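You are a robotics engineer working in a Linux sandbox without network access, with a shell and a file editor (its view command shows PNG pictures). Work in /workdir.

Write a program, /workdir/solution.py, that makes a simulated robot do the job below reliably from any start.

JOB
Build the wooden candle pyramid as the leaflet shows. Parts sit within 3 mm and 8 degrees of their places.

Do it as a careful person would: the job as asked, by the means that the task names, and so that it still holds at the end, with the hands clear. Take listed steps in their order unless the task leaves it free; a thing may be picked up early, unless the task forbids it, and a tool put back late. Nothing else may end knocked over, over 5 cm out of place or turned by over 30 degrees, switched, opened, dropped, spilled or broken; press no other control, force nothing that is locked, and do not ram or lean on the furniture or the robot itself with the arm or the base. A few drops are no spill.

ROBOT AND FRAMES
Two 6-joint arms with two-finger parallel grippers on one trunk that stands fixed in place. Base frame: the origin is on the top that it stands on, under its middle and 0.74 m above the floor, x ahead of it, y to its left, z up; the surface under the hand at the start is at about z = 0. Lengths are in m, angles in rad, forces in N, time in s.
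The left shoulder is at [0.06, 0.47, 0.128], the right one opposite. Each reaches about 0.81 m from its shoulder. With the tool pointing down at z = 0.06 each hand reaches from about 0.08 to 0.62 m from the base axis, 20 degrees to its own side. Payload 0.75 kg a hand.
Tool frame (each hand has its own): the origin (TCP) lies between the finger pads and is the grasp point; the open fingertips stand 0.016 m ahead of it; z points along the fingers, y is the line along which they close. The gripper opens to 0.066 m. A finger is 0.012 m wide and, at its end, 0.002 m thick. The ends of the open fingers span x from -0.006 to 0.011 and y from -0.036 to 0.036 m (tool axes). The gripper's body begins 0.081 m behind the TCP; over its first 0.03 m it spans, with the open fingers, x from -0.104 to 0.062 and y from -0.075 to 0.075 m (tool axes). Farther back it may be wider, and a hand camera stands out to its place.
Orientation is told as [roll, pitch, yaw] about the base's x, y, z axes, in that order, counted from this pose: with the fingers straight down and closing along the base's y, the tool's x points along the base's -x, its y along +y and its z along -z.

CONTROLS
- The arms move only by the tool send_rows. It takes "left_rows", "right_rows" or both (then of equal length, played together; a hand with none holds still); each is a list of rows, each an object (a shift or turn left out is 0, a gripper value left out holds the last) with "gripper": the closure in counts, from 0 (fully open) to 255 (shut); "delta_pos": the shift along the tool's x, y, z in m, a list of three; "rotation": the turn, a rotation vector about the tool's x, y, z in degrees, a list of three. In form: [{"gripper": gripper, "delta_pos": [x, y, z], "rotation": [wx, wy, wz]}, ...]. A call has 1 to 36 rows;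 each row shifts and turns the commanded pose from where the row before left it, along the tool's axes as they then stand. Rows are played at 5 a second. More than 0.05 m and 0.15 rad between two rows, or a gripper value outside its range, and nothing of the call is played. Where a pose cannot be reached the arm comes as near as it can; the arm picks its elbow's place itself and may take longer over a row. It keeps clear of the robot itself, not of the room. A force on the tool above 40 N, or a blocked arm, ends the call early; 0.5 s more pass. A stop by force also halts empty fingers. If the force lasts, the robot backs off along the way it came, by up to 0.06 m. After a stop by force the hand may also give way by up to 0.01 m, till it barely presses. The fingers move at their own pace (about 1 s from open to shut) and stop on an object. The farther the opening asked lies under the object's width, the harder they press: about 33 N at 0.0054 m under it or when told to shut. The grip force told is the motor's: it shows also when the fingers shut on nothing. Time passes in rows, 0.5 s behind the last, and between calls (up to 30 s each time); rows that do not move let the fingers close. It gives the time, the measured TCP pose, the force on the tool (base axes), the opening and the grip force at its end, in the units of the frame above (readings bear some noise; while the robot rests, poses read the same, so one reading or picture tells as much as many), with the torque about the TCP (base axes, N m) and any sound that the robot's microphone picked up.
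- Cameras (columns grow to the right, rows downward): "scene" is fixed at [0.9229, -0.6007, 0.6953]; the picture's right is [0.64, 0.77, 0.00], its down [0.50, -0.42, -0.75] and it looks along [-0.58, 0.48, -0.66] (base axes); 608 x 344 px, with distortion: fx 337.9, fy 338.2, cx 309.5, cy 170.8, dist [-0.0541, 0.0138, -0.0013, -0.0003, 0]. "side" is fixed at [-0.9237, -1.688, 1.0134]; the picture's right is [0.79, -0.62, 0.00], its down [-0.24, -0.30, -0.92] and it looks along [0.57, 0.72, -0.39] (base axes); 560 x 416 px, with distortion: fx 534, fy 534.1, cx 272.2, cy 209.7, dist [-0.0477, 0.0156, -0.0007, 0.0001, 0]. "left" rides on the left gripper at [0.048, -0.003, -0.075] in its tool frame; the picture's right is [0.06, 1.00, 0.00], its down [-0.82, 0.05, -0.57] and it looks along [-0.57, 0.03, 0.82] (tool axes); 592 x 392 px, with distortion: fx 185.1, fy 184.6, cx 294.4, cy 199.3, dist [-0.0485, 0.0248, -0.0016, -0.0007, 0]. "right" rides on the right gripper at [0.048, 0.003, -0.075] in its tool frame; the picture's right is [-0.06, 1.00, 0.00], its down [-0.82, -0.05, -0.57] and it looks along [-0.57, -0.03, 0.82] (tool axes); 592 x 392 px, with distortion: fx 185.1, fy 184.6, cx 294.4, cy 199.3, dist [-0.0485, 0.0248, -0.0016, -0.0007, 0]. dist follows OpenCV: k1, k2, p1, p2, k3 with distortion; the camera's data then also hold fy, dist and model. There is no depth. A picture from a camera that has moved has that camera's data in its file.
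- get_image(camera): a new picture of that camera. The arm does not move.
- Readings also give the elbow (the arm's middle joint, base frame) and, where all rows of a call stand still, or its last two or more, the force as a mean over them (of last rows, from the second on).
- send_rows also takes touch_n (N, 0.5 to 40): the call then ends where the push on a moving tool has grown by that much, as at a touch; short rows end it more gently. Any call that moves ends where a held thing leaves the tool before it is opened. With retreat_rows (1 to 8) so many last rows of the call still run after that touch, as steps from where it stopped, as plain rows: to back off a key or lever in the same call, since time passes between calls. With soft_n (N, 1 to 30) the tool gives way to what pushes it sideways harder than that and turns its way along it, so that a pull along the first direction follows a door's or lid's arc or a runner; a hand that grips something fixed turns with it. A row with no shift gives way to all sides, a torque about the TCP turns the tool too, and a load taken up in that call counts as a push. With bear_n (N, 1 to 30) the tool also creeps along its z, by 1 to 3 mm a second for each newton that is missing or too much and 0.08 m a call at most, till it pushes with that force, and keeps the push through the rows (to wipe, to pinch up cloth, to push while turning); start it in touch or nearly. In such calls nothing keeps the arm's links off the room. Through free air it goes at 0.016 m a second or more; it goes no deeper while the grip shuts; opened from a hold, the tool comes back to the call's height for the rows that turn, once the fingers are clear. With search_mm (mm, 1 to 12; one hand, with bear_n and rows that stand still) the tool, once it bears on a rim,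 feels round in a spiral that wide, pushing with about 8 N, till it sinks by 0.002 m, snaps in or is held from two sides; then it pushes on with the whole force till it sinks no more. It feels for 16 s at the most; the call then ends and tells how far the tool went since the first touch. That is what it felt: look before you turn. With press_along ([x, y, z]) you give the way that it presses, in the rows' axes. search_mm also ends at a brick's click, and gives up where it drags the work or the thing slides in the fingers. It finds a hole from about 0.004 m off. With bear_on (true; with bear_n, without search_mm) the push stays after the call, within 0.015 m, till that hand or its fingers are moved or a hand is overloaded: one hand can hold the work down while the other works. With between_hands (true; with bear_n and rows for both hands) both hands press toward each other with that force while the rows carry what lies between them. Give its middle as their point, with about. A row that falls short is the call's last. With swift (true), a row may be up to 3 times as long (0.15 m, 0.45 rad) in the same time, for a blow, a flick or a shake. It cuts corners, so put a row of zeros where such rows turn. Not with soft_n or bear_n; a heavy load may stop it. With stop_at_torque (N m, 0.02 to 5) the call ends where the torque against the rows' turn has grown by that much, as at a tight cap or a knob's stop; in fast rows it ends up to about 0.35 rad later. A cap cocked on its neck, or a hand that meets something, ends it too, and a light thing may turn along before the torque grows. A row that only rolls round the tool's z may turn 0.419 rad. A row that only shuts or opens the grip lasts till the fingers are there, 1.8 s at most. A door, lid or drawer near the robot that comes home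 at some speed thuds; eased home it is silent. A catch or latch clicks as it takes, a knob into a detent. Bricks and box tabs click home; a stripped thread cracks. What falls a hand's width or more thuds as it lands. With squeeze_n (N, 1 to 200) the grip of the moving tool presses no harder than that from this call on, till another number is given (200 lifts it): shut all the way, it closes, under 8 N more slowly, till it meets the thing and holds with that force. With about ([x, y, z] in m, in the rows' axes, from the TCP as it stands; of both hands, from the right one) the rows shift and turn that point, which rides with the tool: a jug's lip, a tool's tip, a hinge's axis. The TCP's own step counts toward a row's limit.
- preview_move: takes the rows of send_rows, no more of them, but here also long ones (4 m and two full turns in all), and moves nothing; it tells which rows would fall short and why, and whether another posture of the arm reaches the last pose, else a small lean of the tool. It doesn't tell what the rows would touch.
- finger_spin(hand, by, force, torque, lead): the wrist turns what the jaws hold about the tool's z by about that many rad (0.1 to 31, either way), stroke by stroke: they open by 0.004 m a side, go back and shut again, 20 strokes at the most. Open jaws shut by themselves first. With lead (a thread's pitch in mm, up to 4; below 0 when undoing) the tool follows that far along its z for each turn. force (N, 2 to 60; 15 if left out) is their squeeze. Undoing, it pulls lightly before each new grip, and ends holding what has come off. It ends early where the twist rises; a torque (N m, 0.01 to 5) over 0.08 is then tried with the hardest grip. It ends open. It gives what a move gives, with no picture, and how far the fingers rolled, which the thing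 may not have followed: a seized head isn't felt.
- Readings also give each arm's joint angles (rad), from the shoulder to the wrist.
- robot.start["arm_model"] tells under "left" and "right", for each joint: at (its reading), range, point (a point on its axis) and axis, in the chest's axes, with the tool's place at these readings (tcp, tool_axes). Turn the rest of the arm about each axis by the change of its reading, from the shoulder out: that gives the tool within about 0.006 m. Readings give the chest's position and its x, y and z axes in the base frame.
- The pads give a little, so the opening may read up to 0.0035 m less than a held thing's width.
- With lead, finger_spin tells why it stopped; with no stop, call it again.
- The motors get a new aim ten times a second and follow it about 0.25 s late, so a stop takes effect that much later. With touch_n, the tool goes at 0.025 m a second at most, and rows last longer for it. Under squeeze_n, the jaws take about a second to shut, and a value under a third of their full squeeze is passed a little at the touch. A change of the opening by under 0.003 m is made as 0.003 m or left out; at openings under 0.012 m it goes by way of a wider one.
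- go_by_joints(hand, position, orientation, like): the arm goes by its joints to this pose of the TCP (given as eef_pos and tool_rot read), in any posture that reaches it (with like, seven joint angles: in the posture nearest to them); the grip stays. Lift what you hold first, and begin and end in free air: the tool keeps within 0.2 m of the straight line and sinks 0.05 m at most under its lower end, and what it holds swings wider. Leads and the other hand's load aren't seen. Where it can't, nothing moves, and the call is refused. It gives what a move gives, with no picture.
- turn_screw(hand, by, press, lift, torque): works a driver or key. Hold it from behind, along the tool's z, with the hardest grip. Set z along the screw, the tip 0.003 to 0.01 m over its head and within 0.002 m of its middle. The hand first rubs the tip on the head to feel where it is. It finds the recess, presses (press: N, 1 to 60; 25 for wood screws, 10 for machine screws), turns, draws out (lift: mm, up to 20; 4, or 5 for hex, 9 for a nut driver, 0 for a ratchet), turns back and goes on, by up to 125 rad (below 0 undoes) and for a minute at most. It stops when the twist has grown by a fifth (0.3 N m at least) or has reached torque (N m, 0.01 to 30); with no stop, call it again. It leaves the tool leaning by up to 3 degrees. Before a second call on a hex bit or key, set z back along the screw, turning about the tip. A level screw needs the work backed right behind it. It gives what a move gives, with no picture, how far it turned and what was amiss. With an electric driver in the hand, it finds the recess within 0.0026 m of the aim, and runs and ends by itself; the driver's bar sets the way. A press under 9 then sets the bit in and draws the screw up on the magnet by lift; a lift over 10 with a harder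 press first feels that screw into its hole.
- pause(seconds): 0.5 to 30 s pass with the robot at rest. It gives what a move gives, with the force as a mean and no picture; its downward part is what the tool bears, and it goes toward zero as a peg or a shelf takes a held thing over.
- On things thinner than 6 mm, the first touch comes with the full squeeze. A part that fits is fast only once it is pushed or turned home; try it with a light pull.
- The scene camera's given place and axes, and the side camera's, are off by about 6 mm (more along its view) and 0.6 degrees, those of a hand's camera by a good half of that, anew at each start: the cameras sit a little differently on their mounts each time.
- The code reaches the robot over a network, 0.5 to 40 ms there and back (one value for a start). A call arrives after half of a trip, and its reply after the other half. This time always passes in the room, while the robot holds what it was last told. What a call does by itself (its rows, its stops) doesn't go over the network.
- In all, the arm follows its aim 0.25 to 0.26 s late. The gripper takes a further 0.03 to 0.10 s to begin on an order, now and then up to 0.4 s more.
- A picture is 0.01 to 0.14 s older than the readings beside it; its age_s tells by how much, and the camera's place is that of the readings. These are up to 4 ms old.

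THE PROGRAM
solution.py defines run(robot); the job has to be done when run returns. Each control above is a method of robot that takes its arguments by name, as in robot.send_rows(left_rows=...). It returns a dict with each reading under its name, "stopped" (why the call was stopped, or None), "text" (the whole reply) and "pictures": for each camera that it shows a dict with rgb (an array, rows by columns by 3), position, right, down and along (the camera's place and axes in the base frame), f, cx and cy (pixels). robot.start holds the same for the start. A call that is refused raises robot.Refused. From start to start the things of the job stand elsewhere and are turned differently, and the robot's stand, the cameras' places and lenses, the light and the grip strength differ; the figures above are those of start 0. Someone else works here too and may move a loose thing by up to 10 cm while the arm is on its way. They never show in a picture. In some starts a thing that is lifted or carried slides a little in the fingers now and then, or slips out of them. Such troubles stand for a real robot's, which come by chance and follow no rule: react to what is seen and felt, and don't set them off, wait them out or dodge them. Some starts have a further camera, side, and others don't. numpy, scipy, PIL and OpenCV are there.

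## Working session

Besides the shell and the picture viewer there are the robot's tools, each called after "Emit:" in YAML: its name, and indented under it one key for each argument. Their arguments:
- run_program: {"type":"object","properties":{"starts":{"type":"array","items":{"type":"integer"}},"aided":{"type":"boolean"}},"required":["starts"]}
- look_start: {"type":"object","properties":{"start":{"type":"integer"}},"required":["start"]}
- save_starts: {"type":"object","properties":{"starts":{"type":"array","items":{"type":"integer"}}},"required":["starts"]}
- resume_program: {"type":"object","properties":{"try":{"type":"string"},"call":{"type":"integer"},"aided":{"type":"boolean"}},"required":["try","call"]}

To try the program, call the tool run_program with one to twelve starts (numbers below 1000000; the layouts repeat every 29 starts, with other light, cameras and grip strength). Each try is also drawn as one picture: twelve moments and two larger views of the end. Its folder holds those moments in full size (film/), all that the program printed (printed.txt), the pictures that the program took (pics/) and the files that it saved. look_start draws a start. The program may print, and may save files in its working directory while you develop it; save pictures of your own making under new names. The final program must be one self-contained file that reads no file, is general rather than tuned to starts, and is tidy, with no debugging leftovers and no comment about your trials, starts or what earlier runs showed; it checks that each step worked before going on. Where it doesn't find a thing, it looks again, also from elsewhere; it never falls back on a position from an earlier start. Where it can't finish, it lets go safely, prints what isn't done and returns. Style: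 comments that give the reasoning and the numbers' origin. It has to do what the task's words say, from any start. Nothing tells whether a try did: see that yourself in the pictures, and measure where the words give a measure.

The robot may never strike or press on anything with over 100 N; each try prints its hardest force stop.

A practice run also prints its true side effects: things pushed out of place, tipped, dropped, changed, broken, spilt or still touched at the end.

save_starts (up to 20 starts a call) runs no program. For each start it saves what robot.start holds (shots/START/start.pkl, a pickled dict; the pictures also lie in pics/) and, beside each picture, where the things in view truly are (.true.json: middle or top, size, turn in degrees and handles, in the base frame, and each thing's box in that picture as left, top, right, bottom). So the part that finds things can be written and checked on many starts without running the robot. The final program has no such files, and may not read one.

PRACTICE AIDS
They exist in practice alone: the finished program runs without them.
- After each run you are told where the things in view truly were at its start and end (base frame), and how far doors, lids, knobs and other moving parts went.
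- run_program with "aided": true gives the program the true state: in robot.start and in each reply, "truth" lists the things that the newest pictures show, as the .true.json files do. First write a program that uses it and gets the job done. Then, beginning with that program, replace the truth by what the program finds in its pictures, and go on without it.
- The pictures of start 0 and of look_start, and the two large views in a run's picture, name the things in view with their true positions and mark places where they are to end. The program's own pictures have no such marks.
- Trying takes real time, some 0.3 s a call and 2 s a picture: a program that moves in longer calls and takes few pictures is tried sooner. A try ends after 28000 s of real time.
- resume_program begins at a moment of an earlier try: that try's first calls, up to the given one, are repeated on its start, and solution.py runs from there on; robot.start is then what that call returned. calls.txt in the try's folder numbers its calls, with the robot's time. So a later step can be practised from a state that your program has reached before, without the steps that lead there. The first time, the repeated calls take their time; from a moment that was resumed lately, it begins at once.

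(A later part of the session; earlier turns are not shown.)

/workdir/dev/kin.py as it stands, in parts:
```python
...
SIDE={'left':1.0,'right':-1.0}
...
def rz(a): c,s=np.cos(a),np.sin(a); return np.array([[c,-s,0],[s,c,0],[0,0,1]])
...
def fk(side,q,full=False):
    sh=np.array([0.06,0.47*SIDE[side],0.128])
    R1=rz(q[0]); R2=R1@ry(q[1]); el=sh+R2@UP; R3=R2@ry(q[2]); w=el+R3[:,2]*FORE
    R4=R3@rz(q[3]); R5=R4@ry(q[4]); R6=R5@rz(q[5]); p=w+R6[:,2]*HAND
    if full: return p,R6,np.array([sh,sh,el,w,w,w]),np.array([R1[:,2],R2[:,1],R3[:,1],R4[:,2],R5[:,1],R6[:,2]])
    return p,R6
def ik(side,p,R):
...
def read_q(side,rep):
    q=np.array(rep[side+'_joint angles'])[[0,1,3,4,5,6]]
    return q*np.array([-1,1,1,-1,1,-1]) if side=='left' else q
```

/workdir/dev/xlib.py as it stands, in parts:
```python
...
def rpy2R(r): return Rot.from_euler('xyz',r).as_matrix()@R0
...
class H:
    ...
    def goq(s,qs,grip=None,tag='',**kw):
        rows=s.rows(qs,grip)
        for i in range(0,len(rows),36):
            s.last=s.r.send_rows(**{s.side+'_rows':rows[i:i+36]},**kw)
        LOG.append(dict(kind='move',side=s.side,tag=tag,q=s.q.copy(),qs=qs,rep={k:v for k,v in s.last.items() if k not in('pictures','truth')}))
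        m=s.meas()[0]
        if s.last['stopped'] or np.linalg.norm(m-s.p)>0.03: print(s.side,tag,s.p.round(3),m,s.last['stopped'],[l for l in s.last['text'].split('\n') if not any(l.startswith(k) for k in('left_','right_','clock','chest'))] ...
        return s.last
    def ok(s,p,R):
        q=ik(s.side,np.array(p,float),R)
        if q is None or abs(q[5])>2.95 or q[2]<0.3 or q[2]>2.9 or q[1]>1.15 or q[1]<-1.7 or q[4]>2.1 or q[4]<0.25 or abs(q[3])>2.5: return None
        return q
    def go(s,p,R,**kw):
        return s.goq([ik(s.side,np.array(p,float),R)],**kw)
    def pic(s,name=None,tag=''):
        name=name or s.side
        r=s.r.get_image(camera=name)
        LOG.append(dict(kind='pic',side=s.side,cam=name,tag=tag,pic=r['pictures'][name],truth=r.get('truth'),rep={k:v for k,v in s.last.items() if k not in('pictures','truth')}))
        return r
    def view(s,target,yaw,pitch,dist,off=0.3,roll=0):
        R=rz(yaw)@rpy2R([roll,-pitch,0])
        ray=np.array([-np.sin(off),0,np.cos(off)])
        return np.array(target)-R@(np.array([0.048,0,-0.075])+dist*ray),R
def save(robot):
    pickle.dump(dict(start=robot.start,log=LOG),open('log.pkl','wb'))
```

Emit:
run_program:
  starts: [17,8]

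```text
start 17: the program crashed; ended at 49 s after 62 calls; force stops 0; side effects: none; picture: runs/006_start17/film.png
truly, at the start (base frame, m): pyramid base middle [0.29, 0.047, 0.016], turned -90.0 degrees; wooden pillar middle [0.456, 0.395, 0.069], turned -81.0 degrees; red candle middle [0.397, 0.386, 0.043], turned -81.0 degrees; wooden pillar middle [0.465, 0.336, 0.069], turned -81.0 degrees; red candle middle [0.406, 0.327, 0.043], turned -81.0 degrees; wooden pillar middle [0.474, 0.277, 0.069], turned -81.0 degrees; red candle middle [0.415, 0.268, 0.043], turned -81.0 degrees; pyramid turntable middle [0.303, 0.219, 0.075], turned 91.0 degrees; little fir tree middle [0.43, 0.151, 0.026], turned 67.0 degrees; little snowman middle [0.261, 0.361, 0.026], turned 93.0 degrees; little bell middle [0.306, 0.505, 0.024], turned -53.0 degrees; three-armed yoke middle [0.303, -0.205, 0.007], turned -85.0 degrees; vane hub middle [0.263, -0.345, 0.024], turned -179.0 degrees; wooden vane middle [0.468, -0.105, 0.026], turned -1.0 degrees; wooden vane middle [0.559, -0.265, 0.011], turned -36.0 degrees; wooden vane middle [0.068, -0.215, 0.011], turned -146.0 degrees
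truly, at the end (base frame, m): pyramid base middle [0.29, 0.047, 0.016], turned -90.0 degrees; wooden pillar middle [0.456, 0.395, 0.069], turned -81.0 degrees; red candle middle [0.397, 0.386, 0.043], turned -81.0 degrees; wooden pillar middle [0.465, 0.336, 0.069], turned -81.0 degrees; red candle middle [0.406, 0.327, 0.043], turned -81.0 degrees; wooden pillar middle [0.474, 0.277, 0.069], turned -81.0 degrees; red candle middle [0.415, 0.268, 0.043], turned -81.0 degrees; pyramid turntable middle [0.303, 0.219, 0.075], turned 91.0 degrees; little fir tree middle [0.43, 0.151, 0.026], turned 67.0 degrees; little snowman middle [0.261, 0.361, 0.026], turned 93.0 degrees; little bell middle [0.306, 0.505, 0.024], turned -53.0 degrees; three-armed yoke middle [0.303, -0.205, 0.007], turned -85.0 degrees; vane hub middle [0.263, -0.345, 0.024], turned -179.0 degrees; wooden vane middle [0.468, -0.105, 0.026], turned -1.0 degrees; wooden vane middle [0.559, -0.265, 0.011], turned -36.0 degrees; wooden vane middle [0.068, -0.215, 0.011], turned -146.0 degrees
Traceback (most recent call last):
  File "solution.py", line 84, in run
    A.goq([q],tag='go')
    ~~~~~^^^^^^^^^^^^^^
  File "solution.py", line 54, in goq
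    rows=s.rows(qs,grip)
  File "solution.py", line 41, in rows
    p1,R1=fk(s.side,q); n=1
          ~~^^^^^^^^^^
  File "solution.py", line 9, in fk
    R1=rz(q[0]); R2=R1@ry(q[1]); el=sh+R2@UP; R3=R2@ry(q[2]); w=el+R3[:,2]*FORE
          ~^^^
TypeError: 'NoneType' object is not subscriptable

start 8: the program crashed; ended at 48 s after 62 calls; force stops 0; side effects: none; picture: runs/006_start8/film.png
truly, at the start (base frame, m): pyramid base middle [0.365, 0.017, 0.016], turned -94.0 degrees; wooden pillar middle [0.404, 0.377, 0.069], turned -85.0 degrees; red candle middle [0.344, 0.372, 0.043], turned -85.0 degrees; wooden pillar middle [0.409, 0.317, 0.069], turned -85.0 degrees; red candle middle [0.349, 0.312, 0.043], turned -85.0 degrees; wooden pillar middle [0.414, 0.258, 0.069], turned -85.0 degrees; red candle middle [0.354, 0.253, 0.043], turned -85.0 degrees; pyramid turntable middle [0.15, 0.112, 0.075], turned 94.0 degrees; little fir tree middle [0.504, 0.347, 0.026], turned -96.0 degrees; little snowman middle [0.214, 0.211, 0.026], turned -110.0 degrees; little bell middle [0.272, 0.22, 0.024], turned 121.0 degrees; three-armed yoke middle [0.3, -0.185, 0.007], turned -90.0 degrees; vane hub middle [0.288, -0.318, 0.024], turned 163.0 degrees; wooden vane middle [0.21, -0.434, 0.011], turned -177.0 degrees; wooden vane middle [0.415, -0.438, 0.011], turned 167.0 degrees; wooden vane middle [0.505, -0.24, 0.011], turned 65.0 degrees
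truly, at the end (base frame, m): pyramid base middle [0.365, 0.017, 0.016], turned -94.0 degrees; wooden pillar middle [0.404, 0.377, 0.069], turned -85.0 degrees; red candle middle [0.344, 0.372, 0.043], turned -85.0 degrees; wooden pillar middle [0.409, 0.317, 0.069], turned -85.0 degrees; red candle middle [0.349, 0.312, 0.043], turned -85.0 degrees; wooden pillar middle [0.414, 0.258, 0.069], turned -85.0 degrees; red candle middle [0.354, 0.253, 0.043], turned -85.0 degrees; pyramid turntable middle [0.15, 0.112, 0.075], turned 94.0 degrees; little fir tree middle [0.504, 0.347, 0.026], turned -96.0 degrees; little snowman middle [0.214, 0.211, 0.026], turned -110.0 degrees; little bell middle [0.272, 0.22, 0.024], turned 121.0 degrees; three-armed yoke middle [0.3, -0.185, 0.007], turned -90.0 degrees; vane hub middle [0.288, -0.318, 0.024], turned 163.0 degrees; wooden vane middle [0.21, -0.434, 0.011], turned -177.0 degrees; wooden vane middle [0.415, -0.438, 0.011], turned 167.0 degrees; wooden vane middle [0.505, -0.24, 0.011], turned 65.0 degrees
Traceback (most recent call last):
  File "solution.py", line 84, in run
    A.goq([q],tag='go')
    ~~~~~^^^^^^^^^^^^^^
  File "solution.py", line 54, in goq
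    rows=s.rows(qs,grip)
  File "solution.py", line 41, in rows
    p1,R1=fk(s.side,q); n=1
          ~~^^^^^^^^^^
  File "solution.py", line 9, in fk
    R1=rz(q[0]); R2=R1@ry(q[1]); el=sh+R2@UP; R3=R2@ry(q[2]); w=el+R3[:,2]*FORE
          ~^^^
TypeError: 'NoneType' object is not subscriptable
```

```bash
cd /workdir; cat > dev/x2.py <<'E'
def run(robot):
    rng=np.random.default_rng(0)
    T=robot.start['truth']
    for side in ('left','right'):
        A=H(robot,side); g=SIDE[side]
        for p,pit in (([0.33,0.25*g,0.25],0),([0.35,0.03*g,0.22],0.5)):
            h=np.arctan2(p[1]-0.47*g,p[0]-0.06)
            q=ik(side,np.array(p),rz(h)@rpy2R([0,-pit,0]))
            A.goq([q],tag='go')
            if side=='left':
                for k in list(range(0,40,5))+list(range(40,-40,-5))+list(range(-40,1,5)):
                    A.goq([q+k*1e-3],tag='stair')
            for k in range(8):
                A.goq([q+rng.uniform(-0.1,0.1,6)],tag='rnd')
                if k<3: A.goq([A.q],tag='hold')
        A.go([0.3,0.35*g,0.25],rpy2R([0,0,0]))
        seen=set()
        for t in T:
            n=t['name']; c=np.array(t['centre'])
            if (c[1]*g<0 and 'base' not in n) or (n in seen and 'vane' not in n): continue
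            seen.add(n)
            h=np.arctan2(c[1]-0.47*g,c[0]-0.06)
            top=t['foot_top_z'][1]
            if 'candle' in n: top=0.11
            for dy,pit,roll in ((0,0,0),(0,0.55,0),(1.0,0.45,0),(-1.0,0.45,0),(2.0,0.1,0),(-2.0,0.1,0),(0,-0.3,0)):
                for dist in np.arange(0.11,0.3,0.01):
                    p,R=A.view(c,h+dy,pit,dist,0.3,roll)
                    if p[2]>top+0.03 and ('base' not in n or dist>0.17): break
                q=A.ok(p,R)
                if q is None: continue
                qs=[]
                for pp,RR in ((A.p,A.R),(p,R)):
                    u=A.ok([pp[0],pp[1],max(pp[2],0.19)],RR)
                    if u is not None: qs.append(u)
                A.goq(qs+[q,q],tag='tour'); A.pic(tag=n)
        A.goq([ik(side,A.p+[0,0,0.1],A.R),ik(side,np.array([0.25,0.4*g,0.25]),rpy2R([0,0,0]))])
    save(robot)
E
cat dev/kin.py dev/xlib.py dev/x2.py > solution.py
```

```text
(no output)
```

Emit:
run_program:
  starts: [17,10]
  aided: true

```text
start 17: the program ran to its end; ended at 483 s after 289 calls; force stops 0; side effects: none; picture: runs/007_start17/film.png
truly, at the start (base frame, m): pyramid base middle [0.29, 0.047, 0.016], turned -90.0 degrees; wooden pillar middle [0.456, 0.395, 0.069], turned -81.0 degrees; red candle middle [0.397, 0.386, 0.043], turned -81.0 degrees; wooden pillar middle [0.465, 0.336, 0.069], turned -81.0 degrees; red candle middle [0.406, 0.327, 0.043], turned -81.0 degrees; wooden pillar middle [0.474, 0.277, 0.069], turned -81.0 degrees; red candle middle [0.415, 0.268, 0.043], turned -81.0 degrees; pyramid turntable middle [0.303, 0.219, 0.075], turned 91.0 degrees; little fir tree middle [0.43, 0.151, 0.026], turned 67.0 degrees; little snowman middle [0.261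, 0.361, 0.026], turned 93.0 degrees; little bell middle [0.306, 0.505, 0.024], turned -53.0 degrees; three-armed yoke middle [0.303, -0.205, 0.007], turned -85.0 degrees; vane hub middle [0.263, -0.345, 0.024], turned -179.0 degrees; wooden vane middle [0.468, -0.105, 0.026], turned -1.0 degrees; wooden vane middle [0.559, -0.265, 0.011], turned -36.0 degrees; wooden vane middle [0.068, -0.215, 0.011], turned -146.0 degrees
truly, at the end (base frame, m): pyramid base middle [0.29, 0.047, 0.016], turned -90.0 degrees; wooden pillar middle [0.456, 0.395, 0.069], turned -81.0 degrees; red candle middle [0.397, 0.386, 0.043], turned -81.0 degrees; wooden pillar middle [0.465, 0.336, 0.069], turned -81.0 degrees; red candle middle [0.406, 0.327, 0.043], turned -81.0 degrees; wooden pillar middle [0.474, 0.277, 0.069], turned -81.0 degrees; red candle middle [0.415, 0.268, 0.043], turned -81.0 degrees; pyramid turntable middle [0.303, 0.219, 0.075], turned 91.0 degrees; little fir tree middle [0.43, 0.151, 0.026], turned 67.0 degrees; little snowman middle [0.261, 0.361, 0.026], turned 93.0 degrees; little bell middle [0.306, 0.505, 0.024], turned -53.0 degrees; three-armed yoke middle [0.303, -0.205, 0.007], turned -85.0 degrees; vane hub middle [0.26, -0.44, 0.024], turned -173.0 degrees; wooden vane middle [0.468, -0.105, 0.026], turned -1.0 degrees; wooden vane middle [0.559, -0.265, 0.011], turned -36.0 degrees; wooden vane middle [0.068, -0.215, 0.011], turned -146.0 degrees

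start 10: the program ran to its end; ended at 218 s after 297 calls; force stops 1, the hardest at 40 N; side effects: none; picture: runs/007_start10/film.png
truly, at the start (base frame, m): pyramid base middle [0.24, 0.056, 0.016], turned -89.0 degrees; wooden pillar middle [0.43, 0.38, 0.069], turned -80.0 degrees; red candle middle [0.371, 0.369, 0.043], turned -80.0 degrees; wooden pillar middle [0.441, 0.321, 0.069], turned -80.0 degrees; red candle middle [0.382, 0.31, 0.043], turned -80.0 degrees; wooden pillar middle [0.452, 0.262, 0.069], turned -80.0 degrees; red candle middle [0.393, 0.251, 0.043], turned -80.0 degrees; pyramid turntable middle [0.223, 0.325, 0.075], turned -83.0 degrees; little fir tree middle [0.375, 0.187, 0.026], turned 174.0 degrees; little snowman middle [0.421, 0.502, 0.026], turned -140.0 degrees; little bell middle [0.449, 0.44, 0.024], turned 86.0 degrees; three-armed yoke middle [0.21, -0.35, 0.007], turned 91.0 degrees; vane hub middle [0.343, -0.38, 0.024], turned -1.0 degrees; wooden vane middle [0.174, -0.194, 0.011], turned -90.0 degrees; wooden vane middle [0.471, -0.235, 0.011], turned -101.0 degrees; wooden vane middle [0.323, -0.14, 0.011], turned 56.0 degrees
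truly, at the end (base frame, m): pyramid base middle [0.24, 0.056, 0.016], turned -89.0 degrees; wooden pillar middle [0.43, 0.38, 0.069], turned -80.0 degrees; red candle middle [0.371, 0.369, 0.043], turned -80.0 degrees; wooden pillar middle [0.441, 0.321, 0.069], turned -80.0 degrees; red candle middle [0.382, 0.31, 0.043], turned -80.0 degrees; wooden pillar middle [0.452, 0.262, 0.069], turned -80.0 degrees; red candle middle [0.393, 0.251, 0.043], turned -80.0 degrees; pyramid turntable middle [0.223, 0.325, 0.075], turned -83.0 degrees; little fir tree middle [0.375, 0.187, 0.026], turned 174.0 degrees; little snowman middle [0.421, 0.502, 0.026], turned -140.0 degrees; little bell middle [0.449, 0.44, 0.024], turned 86.0 degrees; three-armed yoke middle [0.21, -0.35, 0.007], turned 91.0 degrees; vane hub middle [0.343, -0.38, 0.024], turned -1.0 degrees; wooden vane middle [0.174, -0.194, 0.011], turned -90.0 degrees; wooden vane middle [0.471, -0.235, 0.011], turned -101.0 degrees; wooden vane middle [0.323, -0.14, 0.011], turned 56.0 degrees
0 N']
right tour [ 0.327 -0.135  0.07 ] [ 0.3049 -0.0986  0.2585] None ['right hand out of reach, approached as far as the arm can: row 1 (row 1: the arm would meet the other arm; short by 0.046 m and 0.105 rad)', "right joints allow a turn about the tool's z of: [0.0, -0.524]", 'stops so far: 3, the hardest at 40 N']
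right tour [ 0.303 -0.165  0.071] [ 0.3049 -0.0986  0.2585] None ['right hand out of reach, approached as far as the arm can: row 1 (row 1: the arm would meet the other arm; short by 0.041 m and 0.0 rad)', "right joints allow a turn about the tool's z of: [0.0, -0.524]", 'stops so far: 3, the hardest at 40 N']
right tour [ 0.331 -0.165  0.074] [ 0.3049 -0.0986  0.2584] None ['right hand out of reach, approached as far as the arm can: row 1 (row 1: the arm would meet the other arm; short by 0.039 m and 0.0 rad)', "right joints allow a turn about the tool's z of: [0.0, -0.524]", 'stops so far: 3, the hardest at 40 N']
right tour [ 0.297 -0.137  0.074] [ 0.3049 -0.0985  0.2584] None ['right hand out of reach, approached as far as the arm can: row 1 (row 1: the arm would meet the other arm; short by 0.039 m and 0.017 rad)', "right joints allow a turn about the tool's z of: [0.0, -0.524]", 'stops so far: 3, the hardest at 40 N']
right tour [ 0.322 -0.14   0.07 ] [ 0.3049 -0.0985  0.2584] None ['right hand out of reach, approached as far as the arm can: row 1 (row 1: the arm would meet the other arm; short by 0.037 m and 0.017 rad)', "right joints allow a turn about the tool's z of: [0.0, -0.524]", 'stops so far: 3, the hardest at 40 N']
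right tour [ 0.323 -0.141  0.07 ] [ 0.3049 -0.0985  0.2583] None ['right hand out of reach, approached as far as the arm can: row 1 (row 1: the arm would meet the other arm; short by 0.04 m and 0.0 rad)', "right joints allow a turn about the tool's z of: [0.0, -0.524]", 'stops so far: 3, the hardest at 40 N']
right tour [ 0.338 -0.121  0.075] [ 0.3049 -0.0985  0.2583] None ['right hand out of reach, approached as far as the arm can: row 1 (row 1: the arm would meet the other arm; short by 0.039 m and 0.0 rad)', "right joints allow a turn about the tool's z of: [0.0, -0.524]", 'stops so far: 3, the hardest at 40 N']
right  [ 0.25 -0.4   0.25] [ 0.3049 -0.0985  0.2582] None ['right hand out of reach, approached as far as the arm can: row 1 (row 1: the arm would meet the other arm; short by 0.032 m and 0.0 rad)', "right joints allow a turn about the tool's z of: [0.0, -0.524]", 'stops so far: 3, the hardest at 40 N']
```

```bash
cd /workdir; head -c 1500 runs/007_start10/printed.txt; echo; cat > dev/an.py <<'E'
import sys,pickle; sys.path.insert(0,'/workdir/dev')
exec(open('/workdir/dev/kin.py').read()); exec(open('/workdir/dev/xlib.py').read())
np.set_printoptions(precision=1,suppress=True,linewidth=200)
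def qm(e):
    sd=e['side']; return ik(sd,np.array(e['rep'][sd+'_eef_pos']),rpy2R(e['rep'][sd+'_tool_rot']))
E
python3 -c "
exec(open('dev/an.py').read())
d=pickle.load(open('runs/007_start17/log.pkl','rb'))
prev=None
for e in d['log']:
    if e['kind']=='move' and e['side']=='left' and e['tag']!='tour':
        if e['tag']=='go': q0=e['q']
        if e['tag'] in('go','stair'): print(e['tag'],round((e['q']-q0)[0]*1e3),(qm(e)-q0)*1e3, (read_q('left',e['rep'])-q0)*1e3 if 0 else '')
        else: print(e['tag'],((e['q']-prev)*1e3).round(),(qm(e)-e['q'])*1e3)
        prev=e['q']
" | sed -n '1,92p'
```

```text
left tour [0.425 0.381 0.166] [0.2726 0.0633 0.1813] stopped in row 7 (left hand): the arm was blocked; the commanded pose is now the measured one ["left joints allow a turn about the tool's z of: [2.967, -3.142]", 'stops so far: 1', 'stopped in row 7 (left hand): the arm was blocked; the commanded pose is now the measured one']
left tour [0.362 0.397 0.162] [0.2296 0.109  0.1828] None ["left joints allow a turn about the tool's z of: [2.793, -3.142]", 'stops so far: 1']
left tour [0.391 0.343 0.161] [0.2003 0.0556 0.1817] None ["left joints allow a turn about the tool's z of: [4.189, -1.92]", 'stops so far: 1']
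left tour [0.412 0.431 0.161] [0.2859 0.0869 0.1697] None ["left joints allow a turn about the tool's z of: [1.745, -4.189]", 'stops so far: 1']
left tour [0.433 0.365 0.165] [0.2441 0.0342 0.1581] None ["left joints allow a turn about the tool's z of: [4.887, -1.047]", 'stops so far: 1']
left tour [0.439 0.392 0.165] [0.2841 0.0487 0.1931] stopped in row 16 (left hand): the arm was blocked (hand on the other arm); the commanded pose is now the measured one ["left joints allow a turn about the tool's z of: [3.316, -2.793]", 'stops so far: 2', 'stopped in row 16 (left hand): the arm was blocked (hand on the other arm); the commanded pose is now the measured one']
left tour [0.453 0.374 0.163] [0.2842 0.0485 0.1912] None ['left hand out of reach, approached as far as the arm can: row 1 (row 1: joint 5 at its end (1 is at the shoulder); short by 0.024 m and 0.0 rad)', "l
go 0 [-5.  14.6 -5.7 -3.1  3.1 -7.9] 
stair 0 [-4.3 11.6 -0.1 -2.1  0.5 -5.1] 
stair 5 [ 3.6 10.   6.2  0.   2.9  1.9] 
stair 10 [10.2 10.1  8.   2.2  5.8  8.7] 
stair 15 [17.  10.1 13.3  7.5 12.5 14.9] 
stair 20 [24.2  9.4 17.6  7.9 12.8 22.1] 
stair 25 [29.8 11.2 23.3 13.5 18.2 28.2] 
stair 30 [33.7 14.4 29.1 21.  23.8 30.8] 
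stair 35 [38.7 17.4 30.2 26.8 29.5 36.5] 
stair 40 [41.6 27.1 33.4 31.7 34.3 39.9] 
stair 35 [41.2 27.  36.  28.7 34.  39.2] 
stair 30 [39.3 27.2 34.8 26.4 31.1 37. ] 
stair 25 [32.5 28.2 32.7 23.7 29.4 30.9] 
stair 20 [25.9 28.  31.1 18.  22.5 24.7] 
stair 15 [20.9 26.5 24.8 13.3 16.5 19.3] 
stair 10 [16.1 26.6 18.6  7.8 15.6 14. ] 
stair 5 [11.6 19.5 17.8  3.4  4.7 10.1] 
stair 0 [ 3.4 12.4 13.1  2.1  0.5  2.8] 
stair -5 [ 1.3 12.6 -0.6 -9.   2.   0. ] 
stair -10 [-7.3  8.9 -4.  -9.  -7.  -9.6] 
stair -15 [ -9.5   2.   -8.8 -18.8 -12.4 -11.2] 
stair -20 [-17.2  -2.9 -14.4 -20.3 -20.1 -19.8] 
stair -25 [-19.6  -6.4 -20.1 -24.1 -21.1 -21.4] 
stair -30 [-23.1 -11.6 -25.4 -33.5 -24.9 -26.2] 
stair -35 [-27.  -19.2 -30.7 -39.8 -31.3 -29. ] 
stair -40 [-34.6 -22.3 -31.2 -39.7 -39.  -37.3] 
stair -35 [-31.  -24.8 -31.8 -40.8 -38.8 -34.7] 
stair -30 [-26.6 -24.6 -31.2 -37.3 -34.5 -31.4] 
stair -25 [-24.  -24.1 -28.4 -28.9 -28.3 -27.8] 
stair -20 [-18.6 -25.2 -19.8 -28.4 -28.7 -23.3] 
stair -15 [-14.6 -24.4 -16.8 -21.9 -23.1 -18.3] 
stair -10 [-10.9 -25.3 -12.9 -16.3 -18.  -14.4] 
stair -5 [ -1.9 -17.3 -11.  -13.9  -8.8  -5.4] 
stair 0 [  2.9 -15.4  -3.   -9.   -7.6  -0.4] 
rnd [ 27. -46. -92. -97.  63.  83.] [  2.8  12.2  21.    3.5 -12.9   2.4]
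hold [0. 0. 0. 0. 0. 0.] [ 4.1 11.9 17.1  1.3 -9.4  3.1]
rnd [  -6.   92.  101.  184.    1. -182.] [  8.  -18.4  -3.1 -11.3  -4.7   7.6]
hold [0. 0. 0. 0. 0. 0.] [  7.2 -17.5  -1.6  -8.5  -5.7   7. ]
rnd [  50. -139.   37. -152.    9.  108.] [ 3.  12.6 -5.7  1.9 -5.2  4.1]
hold [0. 0. 0. 0. 0. 0.] [ 3.8 11.5 -5.  -0.1 -4.6  4.6]
rnd [-112.   78. -140.  -10.  -39.   21.] [ 11.1 -14.1  15.3  -7.2  -2.9  -0.1]
rnd [ 63.  -8. 194. 171.   3.   1.] [  5.7  -4.2 -13.7 -13.2  -3.9   6.2]
rnd [  15.    1. -172.  -52.  -32.  -68.] [ 6.3 -5.4  6.5 -6.   5.9 15.3]
rnd [-41. 100. 160. -73.   9.   2.] [  6.5 -18.4  -1.1  -3.8  -5.4   6.4]
rnd [  22. -110. -108.  106.  -69.   60.] [ 1.8 21.9  4.6 -8.8  5.5 -0.5]
go 0 [  6.  -14.3  11.9   3.2   6.4   6.2] 
stair 0 [  5.3 -11.7   9.1   2.4   3.5   7.8] 
stair 5 [  5.8 -10.7   9.    3.3   0.6   9.5] 
stair 10 [ 9.3 -4.7  9.4  8.6  5.2 11.8] 
stair 15 [14.7  0.2 11.6 10.1  9.9 18.7] 
stair 20 [19.1 10.6 11.5 15.4 21.3 22.2] 
stair 25 [25.8 11.5 20.9 16.8 24.7 30.5] 
stair 30 [32.7 17.6 20.8 18.7 29.4 38. ] 
stair 35 [35.7 22.1 29.2 34.2 34.6 38.4] 
stair 40 [39.2 26.2 32.6 37.  34.6 44.2] 
stair 35 [39.2 26.7 32.8 37.1 37.  44.3] 
stair 30 [36.3 26.6 33.6 27.5 37.1 40.7] 
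stair 25 [29.6 26.9 27.5 25.9 32.2 34. ] 
stair 20 [27.2 27.9 21.9 17.5 29.3 31. ] 
stair 15 [22.4 27.5 18.9 12.4 24.  27.1] 
stair 10 [13.  27.8 11.8 11.8 19.1 16.8] 
stair 5 [ 8.3 26.9  6.6  7.4  9.4 11.8] 
stair 0 [ 5.8 25.4  2.4  0.2  6.2  9.5] 
stair -5 [-1.6 21.3 -5.  -2.6  5.7 -0.2] 
stair -10 [ -6.9  19.8 -17.1  -7.9   5.2  -5.7] 
stair -15 [-12.8  16.1 -23.9 -12.   -0.5 -13. ] 
stair -20 [-16.4  11.4 -23.7 -17.3  -5.2 -15.9] 
stair -25 [-23.    5.2 -26.6 -18.8 -13.4 -23.9] 
stair -30 [-27.4  -1.7 -31.  -22.9 -21.6 -29.2] 
stair -35 [-33.3  -5.  -32.8 -23.9 -25.9 -37.6] 
stair -40 [-37.3  -9.3 -39.9 -34.6 -27.2 -38.2] 
stair -35 [-36.8 -12.7 -36.6 -33.3 -35.1 -38.1] 
stair -30 [-32.5 -12.5 -38.  -26.6 -27.1 -34.2] 
stair -25 [-24.3 -13.1 -35.9 -26.4 -23.2 -24.3] 
stair -20 [-19.5 -12.4 -29.5 -24.1 -18.8 -18.4] 
stair -15 [-16.  -12.7 -28.2 -18.5  -5.5 -13.7] 
stair -10 [-12.  -13.  -26.  -10.6  -4.2 -11. ] 
stair -5 [ -4.1 -12.8 -18.1 -10.9  -3.1  -0.6] 
stair 0 [ -1.4  -8.9 -13.7  -1.5   2.6   2.9] 
rnd [-83.  67.  57. -52.  75. -88.] [ -2.9 -15.8   0.9  14.2 -11.8  -4.9]
hold [0. 0. 0. 0. 0. 0.] [ -3.5 -14.6   2.   12.8 -10.3  -5. ]
rnd [  50. -136.  -67.  111. -129.   -1.] [-6.5 28.2  6.5  0.4  6.7 -2.1]
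hold [0. 0. 0. 0. 0. 0.] [-6.4 27.8  3.5  1.6  6.1 -0.9]
rnd [ 14.  10. -72. -43.  14. 124.] [ -9.   17.6   7.8  13.1  -2.2 -14.7]
hold [0. 0. 0. 0. 0. 0.] [ -9.7  16.6   5.4  13.5  -0.7 -15.5]
rnd [-41. 149.  55. -95.  66.  51.] [  0.1  -8.2 -16.1   7.3   6.5  -5.8]
rnd [48.  2. 27. 64. -2. 14.] [ -4.9  -5.  -18.5  -7.    8.8  -2.8]
rnd [102. -99.  52.  14. -18. -42.] [ -7.6  28.  -13.7  -1.3   7.7  -2.5]
rnd [-107.   55.   -9.   87.  -83.  -11.] [  3.2 -11.8  -5.4  -4.2  10.7   3.7]
rnd [ 103.   47. -139.  -14.  173.   46.] [ -8.1 -14.1  13.2   4.1  -5.1  -4.9]
 [ 439. -640.  555.  -73.  492. -555.] [  0.8  13.8 -10.1  -7.6  -4.1   9.4]
 [ 111. -217.  171.    0.   46.  111.] [ 22.8  11.6  -6.8 -15.6  -2.8  11.2]
```

```bash
cd /workdir; python3 -c "
exec(open('dev/an.py').read())
d=pickle.load(open('runs/007_start17/log.pkl','rb'))
n=0
for e in d['log']:
    if e['kind']=='move' and e['side']=='left' and e['tag']!='tour':
        if e['tag']=='go': q0=e['q']; n+=1
        if e['tag'] in('go','stair') and n==2: print(round((e['q']-q0)[0]*1e3),(read_q('left',e['rep'])-q0)*1e3, (np.array(e['rep']['left_eef_pos'])-fk('left',read_q('left',e['rep']))[0])*1e3,e['rep']['right_joint angles'],e['rep']['right_tool_rot'],e['rep']['right_eef_pos'])
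" | head -24
python3 -c "
exec(open('dev/an.py').read())
d=pickle.load(open('runs/007_start17/log.pkl','rb'))
P=[e for e in d['log'] if e['kind']=='pic']
print([(i,e['side'][0],e['tag'][-6:]) for i,e in enumerate(P)])
def sheet(idx,name,crop=(146,40,446,260),z=2,nc=3):
    ims=[]
    for i in idx:
        im=cv2.resize(P[i]['pic']['rgb'][crop[1]:crop[3],crop[0]:crop[2],::-1][::-1,::-1],None,fx=z,fy=z,interpolation=cv2.INTER_CUBIC); cv2.putText(im,str(i),(5,20),0,0.7,(255,255,255),2); ims.append(im)
    while len(ims)%nc: ims.append(ims[0]*0)
    cv2.imwrite(name,np.vstack([np.hstack(ims[i:i+nc]) for i in range(0,len(ims),nc)]))
sheet([i for i,e in enumerate(P) if 'base' in e['tag']][:3]+[i for i,e in enumerate(P) if 'turnt' in e['tag']][:3]+[i for i,e in enumerate(P) if 'pillar' in e['tag']][:3]+[i for i,e in enumerate(P) if 'cand' in e['tag']][:3],'v/a.png')
"
```

```text
0 [  5.1 -14.   12.3   2.    6.    9. ] [0.6 0.4 0.3] [0.731, 0.215, 0.0, 1.326, 0.0, 1.613, 0.728] [-0.009, 0.009, 0.002] [0.3723, -0.1898, 0.2176]
0 [  5.1 -12.    8.3   2.    4.    9. ] [ 0.2  0.1 -0.4] [0.731, 0.215, 0.0, 1.326, 0.0, 1.613, 0.728] [-0.009, 0.009, 0.002] [0.3723, -0.1898, 0.2176]
5 [  5.1 -11.    8.3   3.    1.    9. ] [ 0.4  0.3 -0.4] [0.731, 0.215, 0.0, 1.326, 0.0, 1.613, 0.728] [-0.009, 0.009, 0.002] [0.3723, -0.1898, 0.2176]
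10 [ 9.1 -5.   8.3  7.   6.  14. ] [ 0.3  0.2 -0.5] [0.731, 0.215, 0.0, 1.326, 0.0, 1.613, 0.728] [-0.009, 0.009, 0.002] [0.3723, -0.1898, 0.2176]
15 [14.1  0.  10.3 10.  10.  19. ] [ 0.2  0.3 -0.6] [0.731, 0.215, 0.0, 1.326, 0.0, 1.613, 0.728] [-0.009, 0.009, 0.002] [0.3723, -0.1898, 0.2176]
20 [19.1 10.  12.3 16.  22.  24. ] [ 0.1 -0.3  0.1] [0.731, 0.215, 0.0, 1.326, 0.0, 1.613, 0.728] [-0.009, 0.009, 0.002] [0.3723, -0.1898, 0.2176]
25 [26.1 12.  21.3 17.  25.  31. ] [-0.1 -0.2  0.5] [0.731, 0.215, 0.0, 1.326, 0.0, 1.613, 0.728] [-0.009, 0.009, 0.002] [0.3723, -0.1898, 0.2176]
30 [33.1 17.  21.3 19.  31.  38. ] [ 0.1 -0.5  0.1] [0.731, 0.215, 0.0, 1.326, 0.0, 1.613, 0.728] [-0.009, 0.009, 0.002] [0.3723, -0.1898, 0.2176]
35 [35.1 21.  29.3 33.  34.  40. ] [ 0.4  0.3 -0.5] [0.731, 0.215, 0.0, 1.326, 0.0, 1.613, 0.728] [-0.009, 0.009, 0.002] [0.3723, -0.1898, 0.2176]
40 [39.1 26.  31.3 37.  36.  44. ] [ 0.   0.  -0.5] [0.731, 0.215, 0.0, 1.326, 0.0, 1.613, 0.728] [-0.009, 0.009, 0.002] [0.3723, -0.1898, 0.2176]
35 [39.1 26.  33.3 37.  38.  44. ] [ 0.3 -0.2 -0.1] [0.731, 0.215, 0.0, 1.326, 0.0, 1.613, 0.728] [-0.009, 0.009, 0.002] [0.3723, -0.1898, 0.2176]
30 [37.1 28.  33.3 28.  39.  42. ] [-0.3 -0.4  0.8] [0.731, 0.215, 0.0, 1.326, 0.0, 1.613, 0.728] [-0.009, 0.009, 0.002] [0.3723, -0.1898, 0.2176]
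25 [30.1 28.  26.3 26.  34.  33. ] [-0.2 -0.2  0.3] [0.731, 0.215, 0.0, 1.326, 0.0, 1.613, 0.728] [-0.009, 0.009, 0.002] [0.3723, -0.1898, 0.2176]
20 [28.1 28.  22.3 17.  29.  33. ] [-0.3 -0.2  0.2] [0.731, 0.215, 0.0, 1.326, 0.0, 1.613, 0.728] [-0.009, 0.009, 0.002] [0.3723, -0.1898, 0.2176]
15 [23.1 28.  19.3 12.  24.  28. ] [-0.2 -0.2  0.4] [0.731, 0.215, 0.0, 1.326, 0.0, 1.613, 0.728] [-0.009, 0.009, 0.002] [0.3723, -0.1898, 0.2176]
10 [12.1 28.  12.3 12.  18.  17. ] [0.3 0.4 0.3] [0.731, 0.215, 0.0, 1.326, 0.0, 1.613, 0.728] [-0.009, 0.009, 0.002] [0.3723, -0.1898, 0.2176]
5 [ 9.1 26.   5.3  7.  11.  12. ] [-0.2 -0.3 -0.8] [0.731, 0.215, 0.0, 1.326, 0.0, 1.613, 0.728] [-0.009, 0.009, 0.002] [0.3723, -0.1898, 0.2176]
0 [ 5.1 26.   1.3 -0.   8.  10. ] [0.4 0.2 0.1] [0.731, 0.215, 0.0, 1.326, 0.0, 1.613, 0.728] [-0.009, 0.009, 0.002] [0.3723, -0.1898, 0.2176]
-5 [-1.9 21.  -5.7 -3.   6.   3. ] [ 0.2  0.2 -0.4] [0.731, 0.215, 0.0, 1.326, 0.0, 1.613, 0.728] [-0.009, 0.009, 0.002] [0.3723, -0.1898, 0.2176]
-10 [ -6.9  19.  -15.7  -9.    4.   -3. ] [0.2 0.  0.1] [0.731, 0.215, 0.0, 1.326, 0.0, 1.613, 0.728] [-0.009, 0.009, 0.002] [0.3723, -0.1898, 0.2176]
-15 [-11.9  16.  -24.7 -12.   -1.  -12. ] [-0.5 -0.1 -0.4] [0.731, 0.215, 0.0, 1.326, 0.0, 1.613, 0.728] [-0.009, 0.009, 0.002] [0.3723, -0.1898, 0.2176]
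-20 [-16.9  12.  -26.7 -17.   -3.  -17. ] [ 0.1  0.3 -0.6] [0.731, 0.215, 0.0, 1.326, 0.0, 1.613, 0.728] [-0.009, 0.009, 0.002] [0.3723, -0.1898, 0.2176]
-25 [-22.9   7.  -27.7 -19.  -11.  -23. ] [ 0.  -0.   0.8] [0.731, 0.215, 0.0, 1.326, 0.0, 1.613, 0.728] [-0.009, 0.009, 0.002] [0.3723, -0.1898, 0.2176]
-30 [-27.9  -2.  -29.7 -24.  -22.  -28. ] [0.5 0.1 0.3] [0.731, 0.215, 0.0, 1.326, 0.0, 1.613, 0.728] [-0.009, 0.009, 0.002] [0.3723, -0.1898, 0.2176]
[(0, 'l', 'd base'), (1, 'l', 'd base'), (2, 'l', 'd base'), (3, 'l', 'd base'), (4, 'l', 'd base'), (5, 'l', 'd base'), (6, 'l', 'd base'), (7, 'l', 'pillar'), (8, 'l', 'pillar'), (9, 'l', 'pillar'), (10, 'l', 'pillar'), (11, 'l', 'pillar'), (12, 'l', 'pillar'), (13, 'l', 'pillar'), (14, 'l', 'candle'), (15, 'l', 'candle'), (16, 'l', 'candle'), (17, 'l', 'candle'), (18, 'l', 'candle'), (19, 'l', 'candle'), (20, 'l', 'candle'), (21, 'l', 'ntable'), (22, 'l', 'ntable'), (23, 'l', 'ntable'), (24, 'l', 'ntable'), (25, 'l', 'ntable'), (26, 'l', 'ntable'), (27, 'l', 'ntable'), (28, 'l', 'r tree'), (29, 'l', 'r tree'), (30, 'l', 'r tree'), (31, 'l', 'r tree'), (32, 'l', 'r tree'), (33, 'l', 'r tree'), (34, 'l', 'r tree'), (35, 'l', 'nowman'), (36, 'l', 'nowman'), (37, 'l', 'nowman'), (38, 'l', 'nowman'), (39, 'l', 'nowman'), (40, 'l', 'nowman'), (41, 'l', 'nowman'), (42, 'l', 'e bell'), (43, 'l', 'e bell'), (44, 'l', 'e bell'), (45, 'l', 'e bell'), (46, 'l', 'e bell'), (47, 'l', 'e bell'), (48, 'l', 'e bell'), (49, 'r', 'd base'), (50, 'r', 'd base'), (51, 'r', 'd base'), (52, 'r', 'd base'), (53, 'r', 'd yoke'), (54, 'r', 'd yoke'), (55, 'r', 'd yoke'), (56, 'r', 'd yoke'), (57, 'r', 'd yoke'), (58, 'r', 'd yoke'), (59, 'r', 'ne hub'), (60, 'r', 'ne hub'), (61, 'r', 'ne hub'), (62, 'r', 'ne hub'), (63, 'r', 'ne hub'), (64, 'r',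 'ne hub'), (65, 'r', 'ne hub'), (66, 'r', 'n vane'), (67, 'r', 'n vane'), (68, 'r', 'n vane'), (69, 'r', 'n vane'), (70, 'r', 'n vane'), (71, 'r', 'n vane'), (72, 'r', 'n vane'), (73, 'r', 'n vane'), (74, 'r', 'n vane'), (75, 'r', 'n vane'), (76, 'r', 'n vane'), (77, 'r', 'n vane'), (78, 'r', 'n vane'), (79, 'r', 'n vane'), (80, 'r', 'n vane'), (81, 'r', 'n vane'), (82, 'r', 'n vane'), (83, 'r', 'n vane'), (84, 'r', 'n vane')]
```

View /workdir/v/a.png

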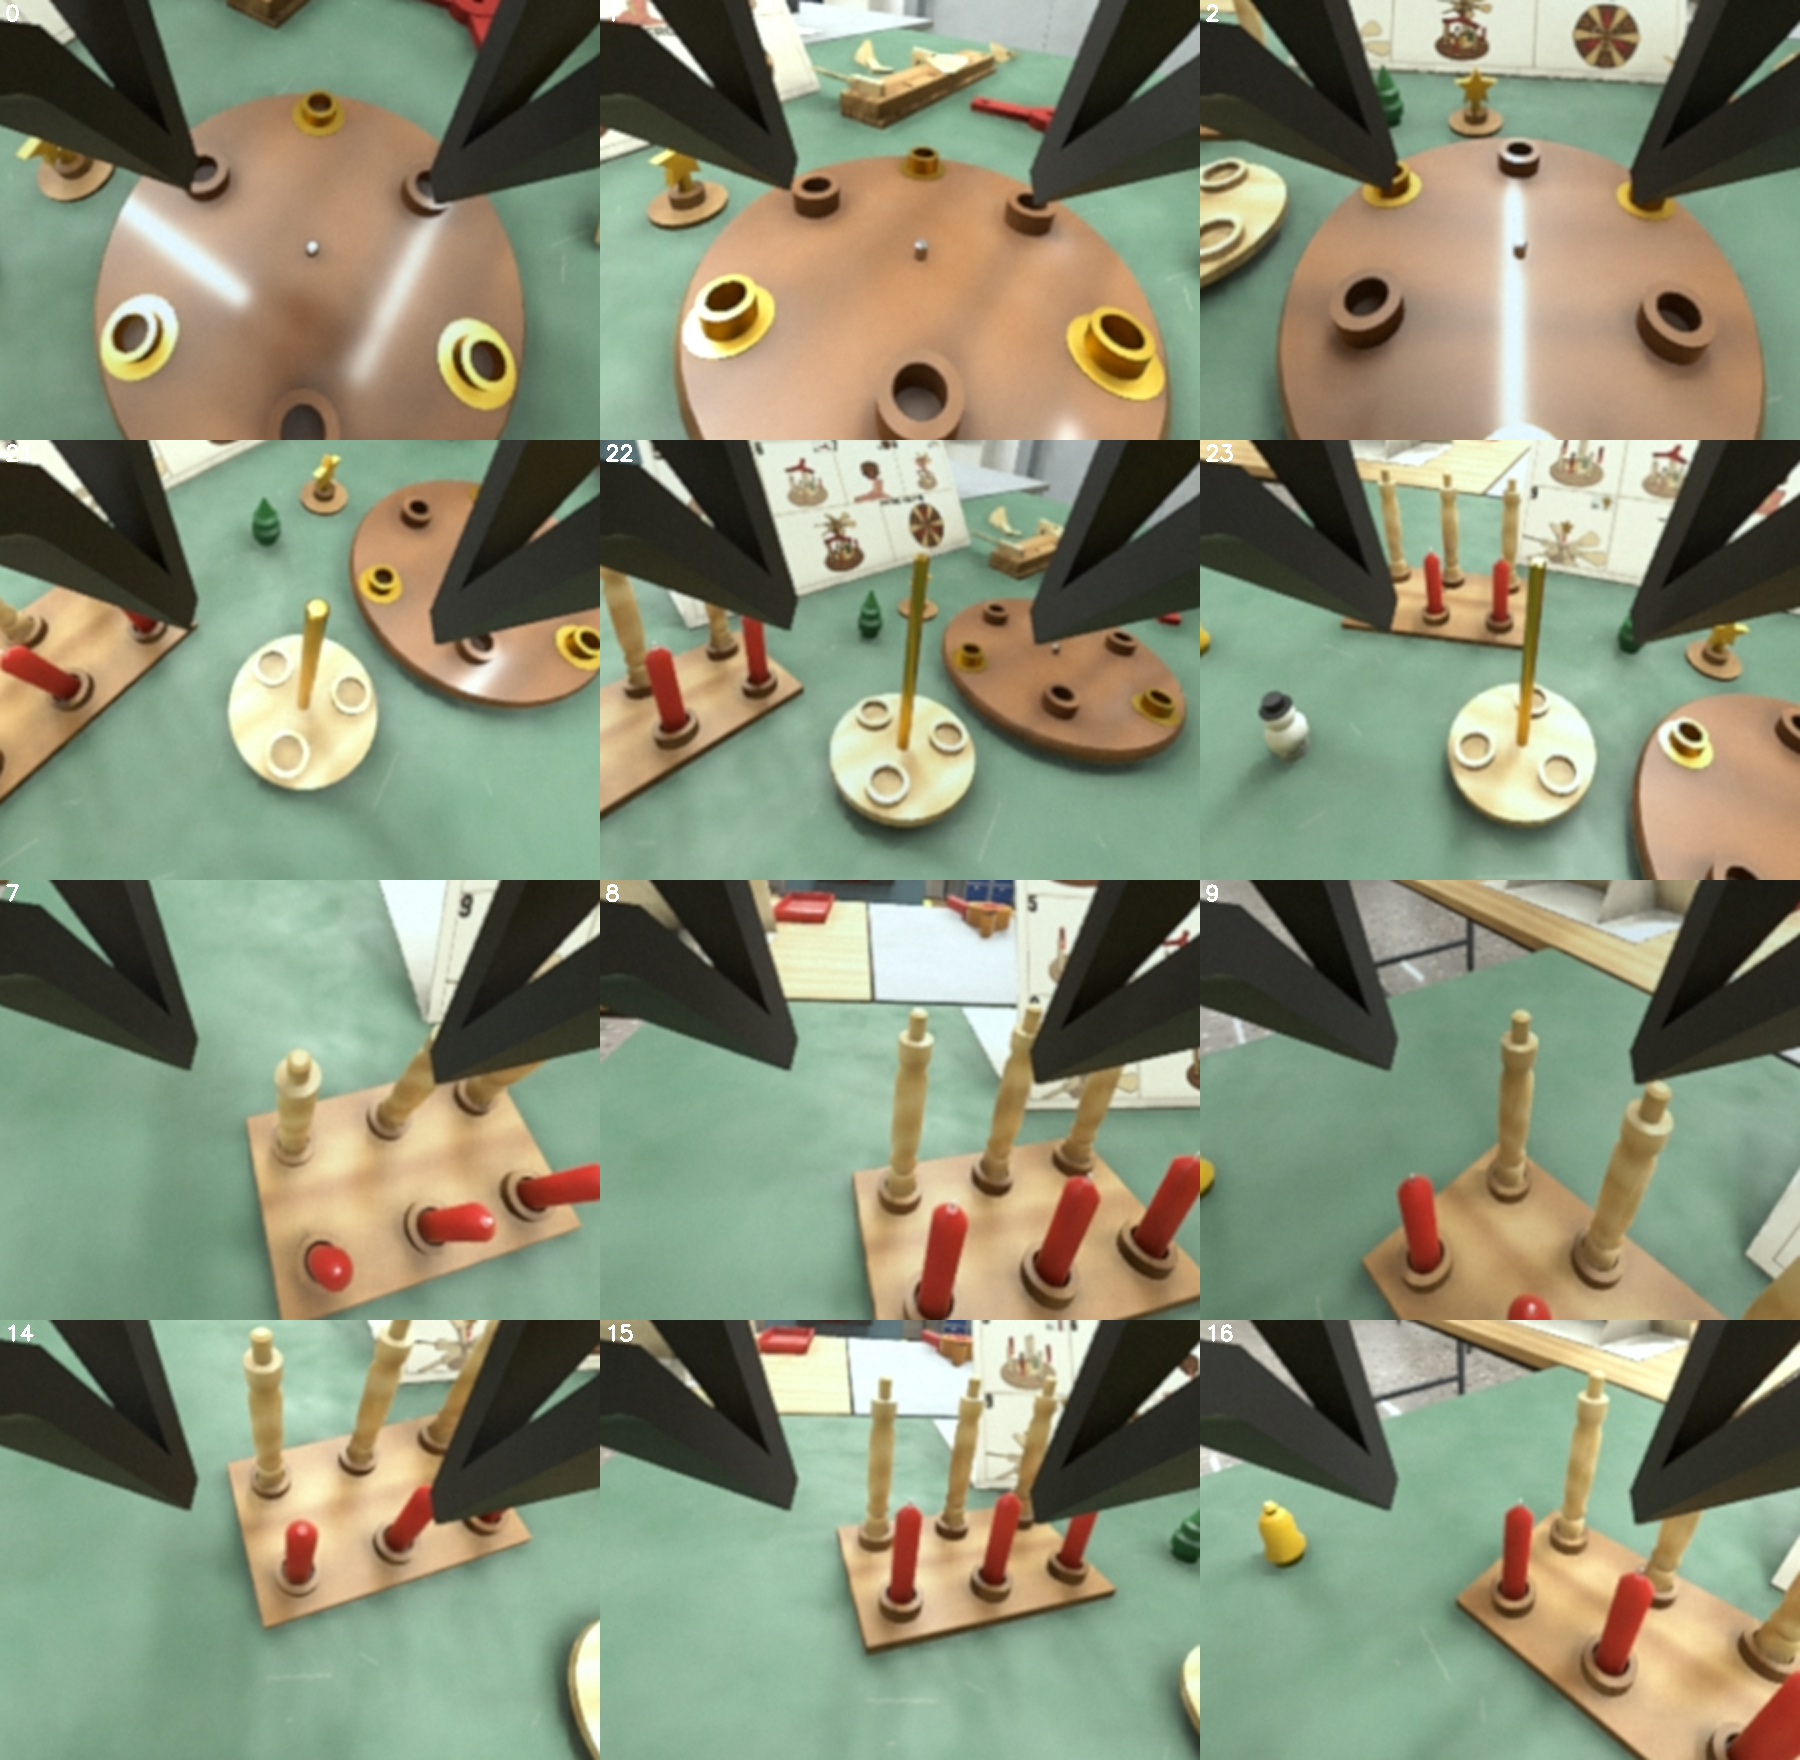

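```bash
cd /workdir; cat >> dev/an.py <<'E'
def sheet(P,idx,name='/workdir/v/a.png',crop=(146,40,446,260),z=2,nc=3):
    ims=[]
    for i in idx:
        im=cv2.resize(P[i]['pic']['rgb'][crop[1]:crop[3],crop[0]:crop[2],::-1][::-1,::-1],None,fx=z,fy=z,interpolation=cv2.INTER_CUBIC); cv2.putText(im,str(i),(5,20),0,0.7,(255,255,255),2); ims.append(im)
    while len(ims)%nc: ims.append(ims[0]*0)
    cv2.imwrite(name,np.vstack([np.hstack(ims[i:i+nc]) for i in range(0,len(ims),nc)]))
def pics(run): return [e for e in pickle.load(open(f'/workdir/runs/{run}/log.pkl','rb'))['log'] if e['kind']=='pic']
E
python3 -c "
exec(open('dev/an.py').read())
P=pics('007_start17')
sheet(P,[29,30,36,37,43,44,53,54,59,60,61,62,66,67,68,69,74,75,80,81],crop=(216,70,376,200),z=2.8,nc=4)
"
```

```text
(no output)
```

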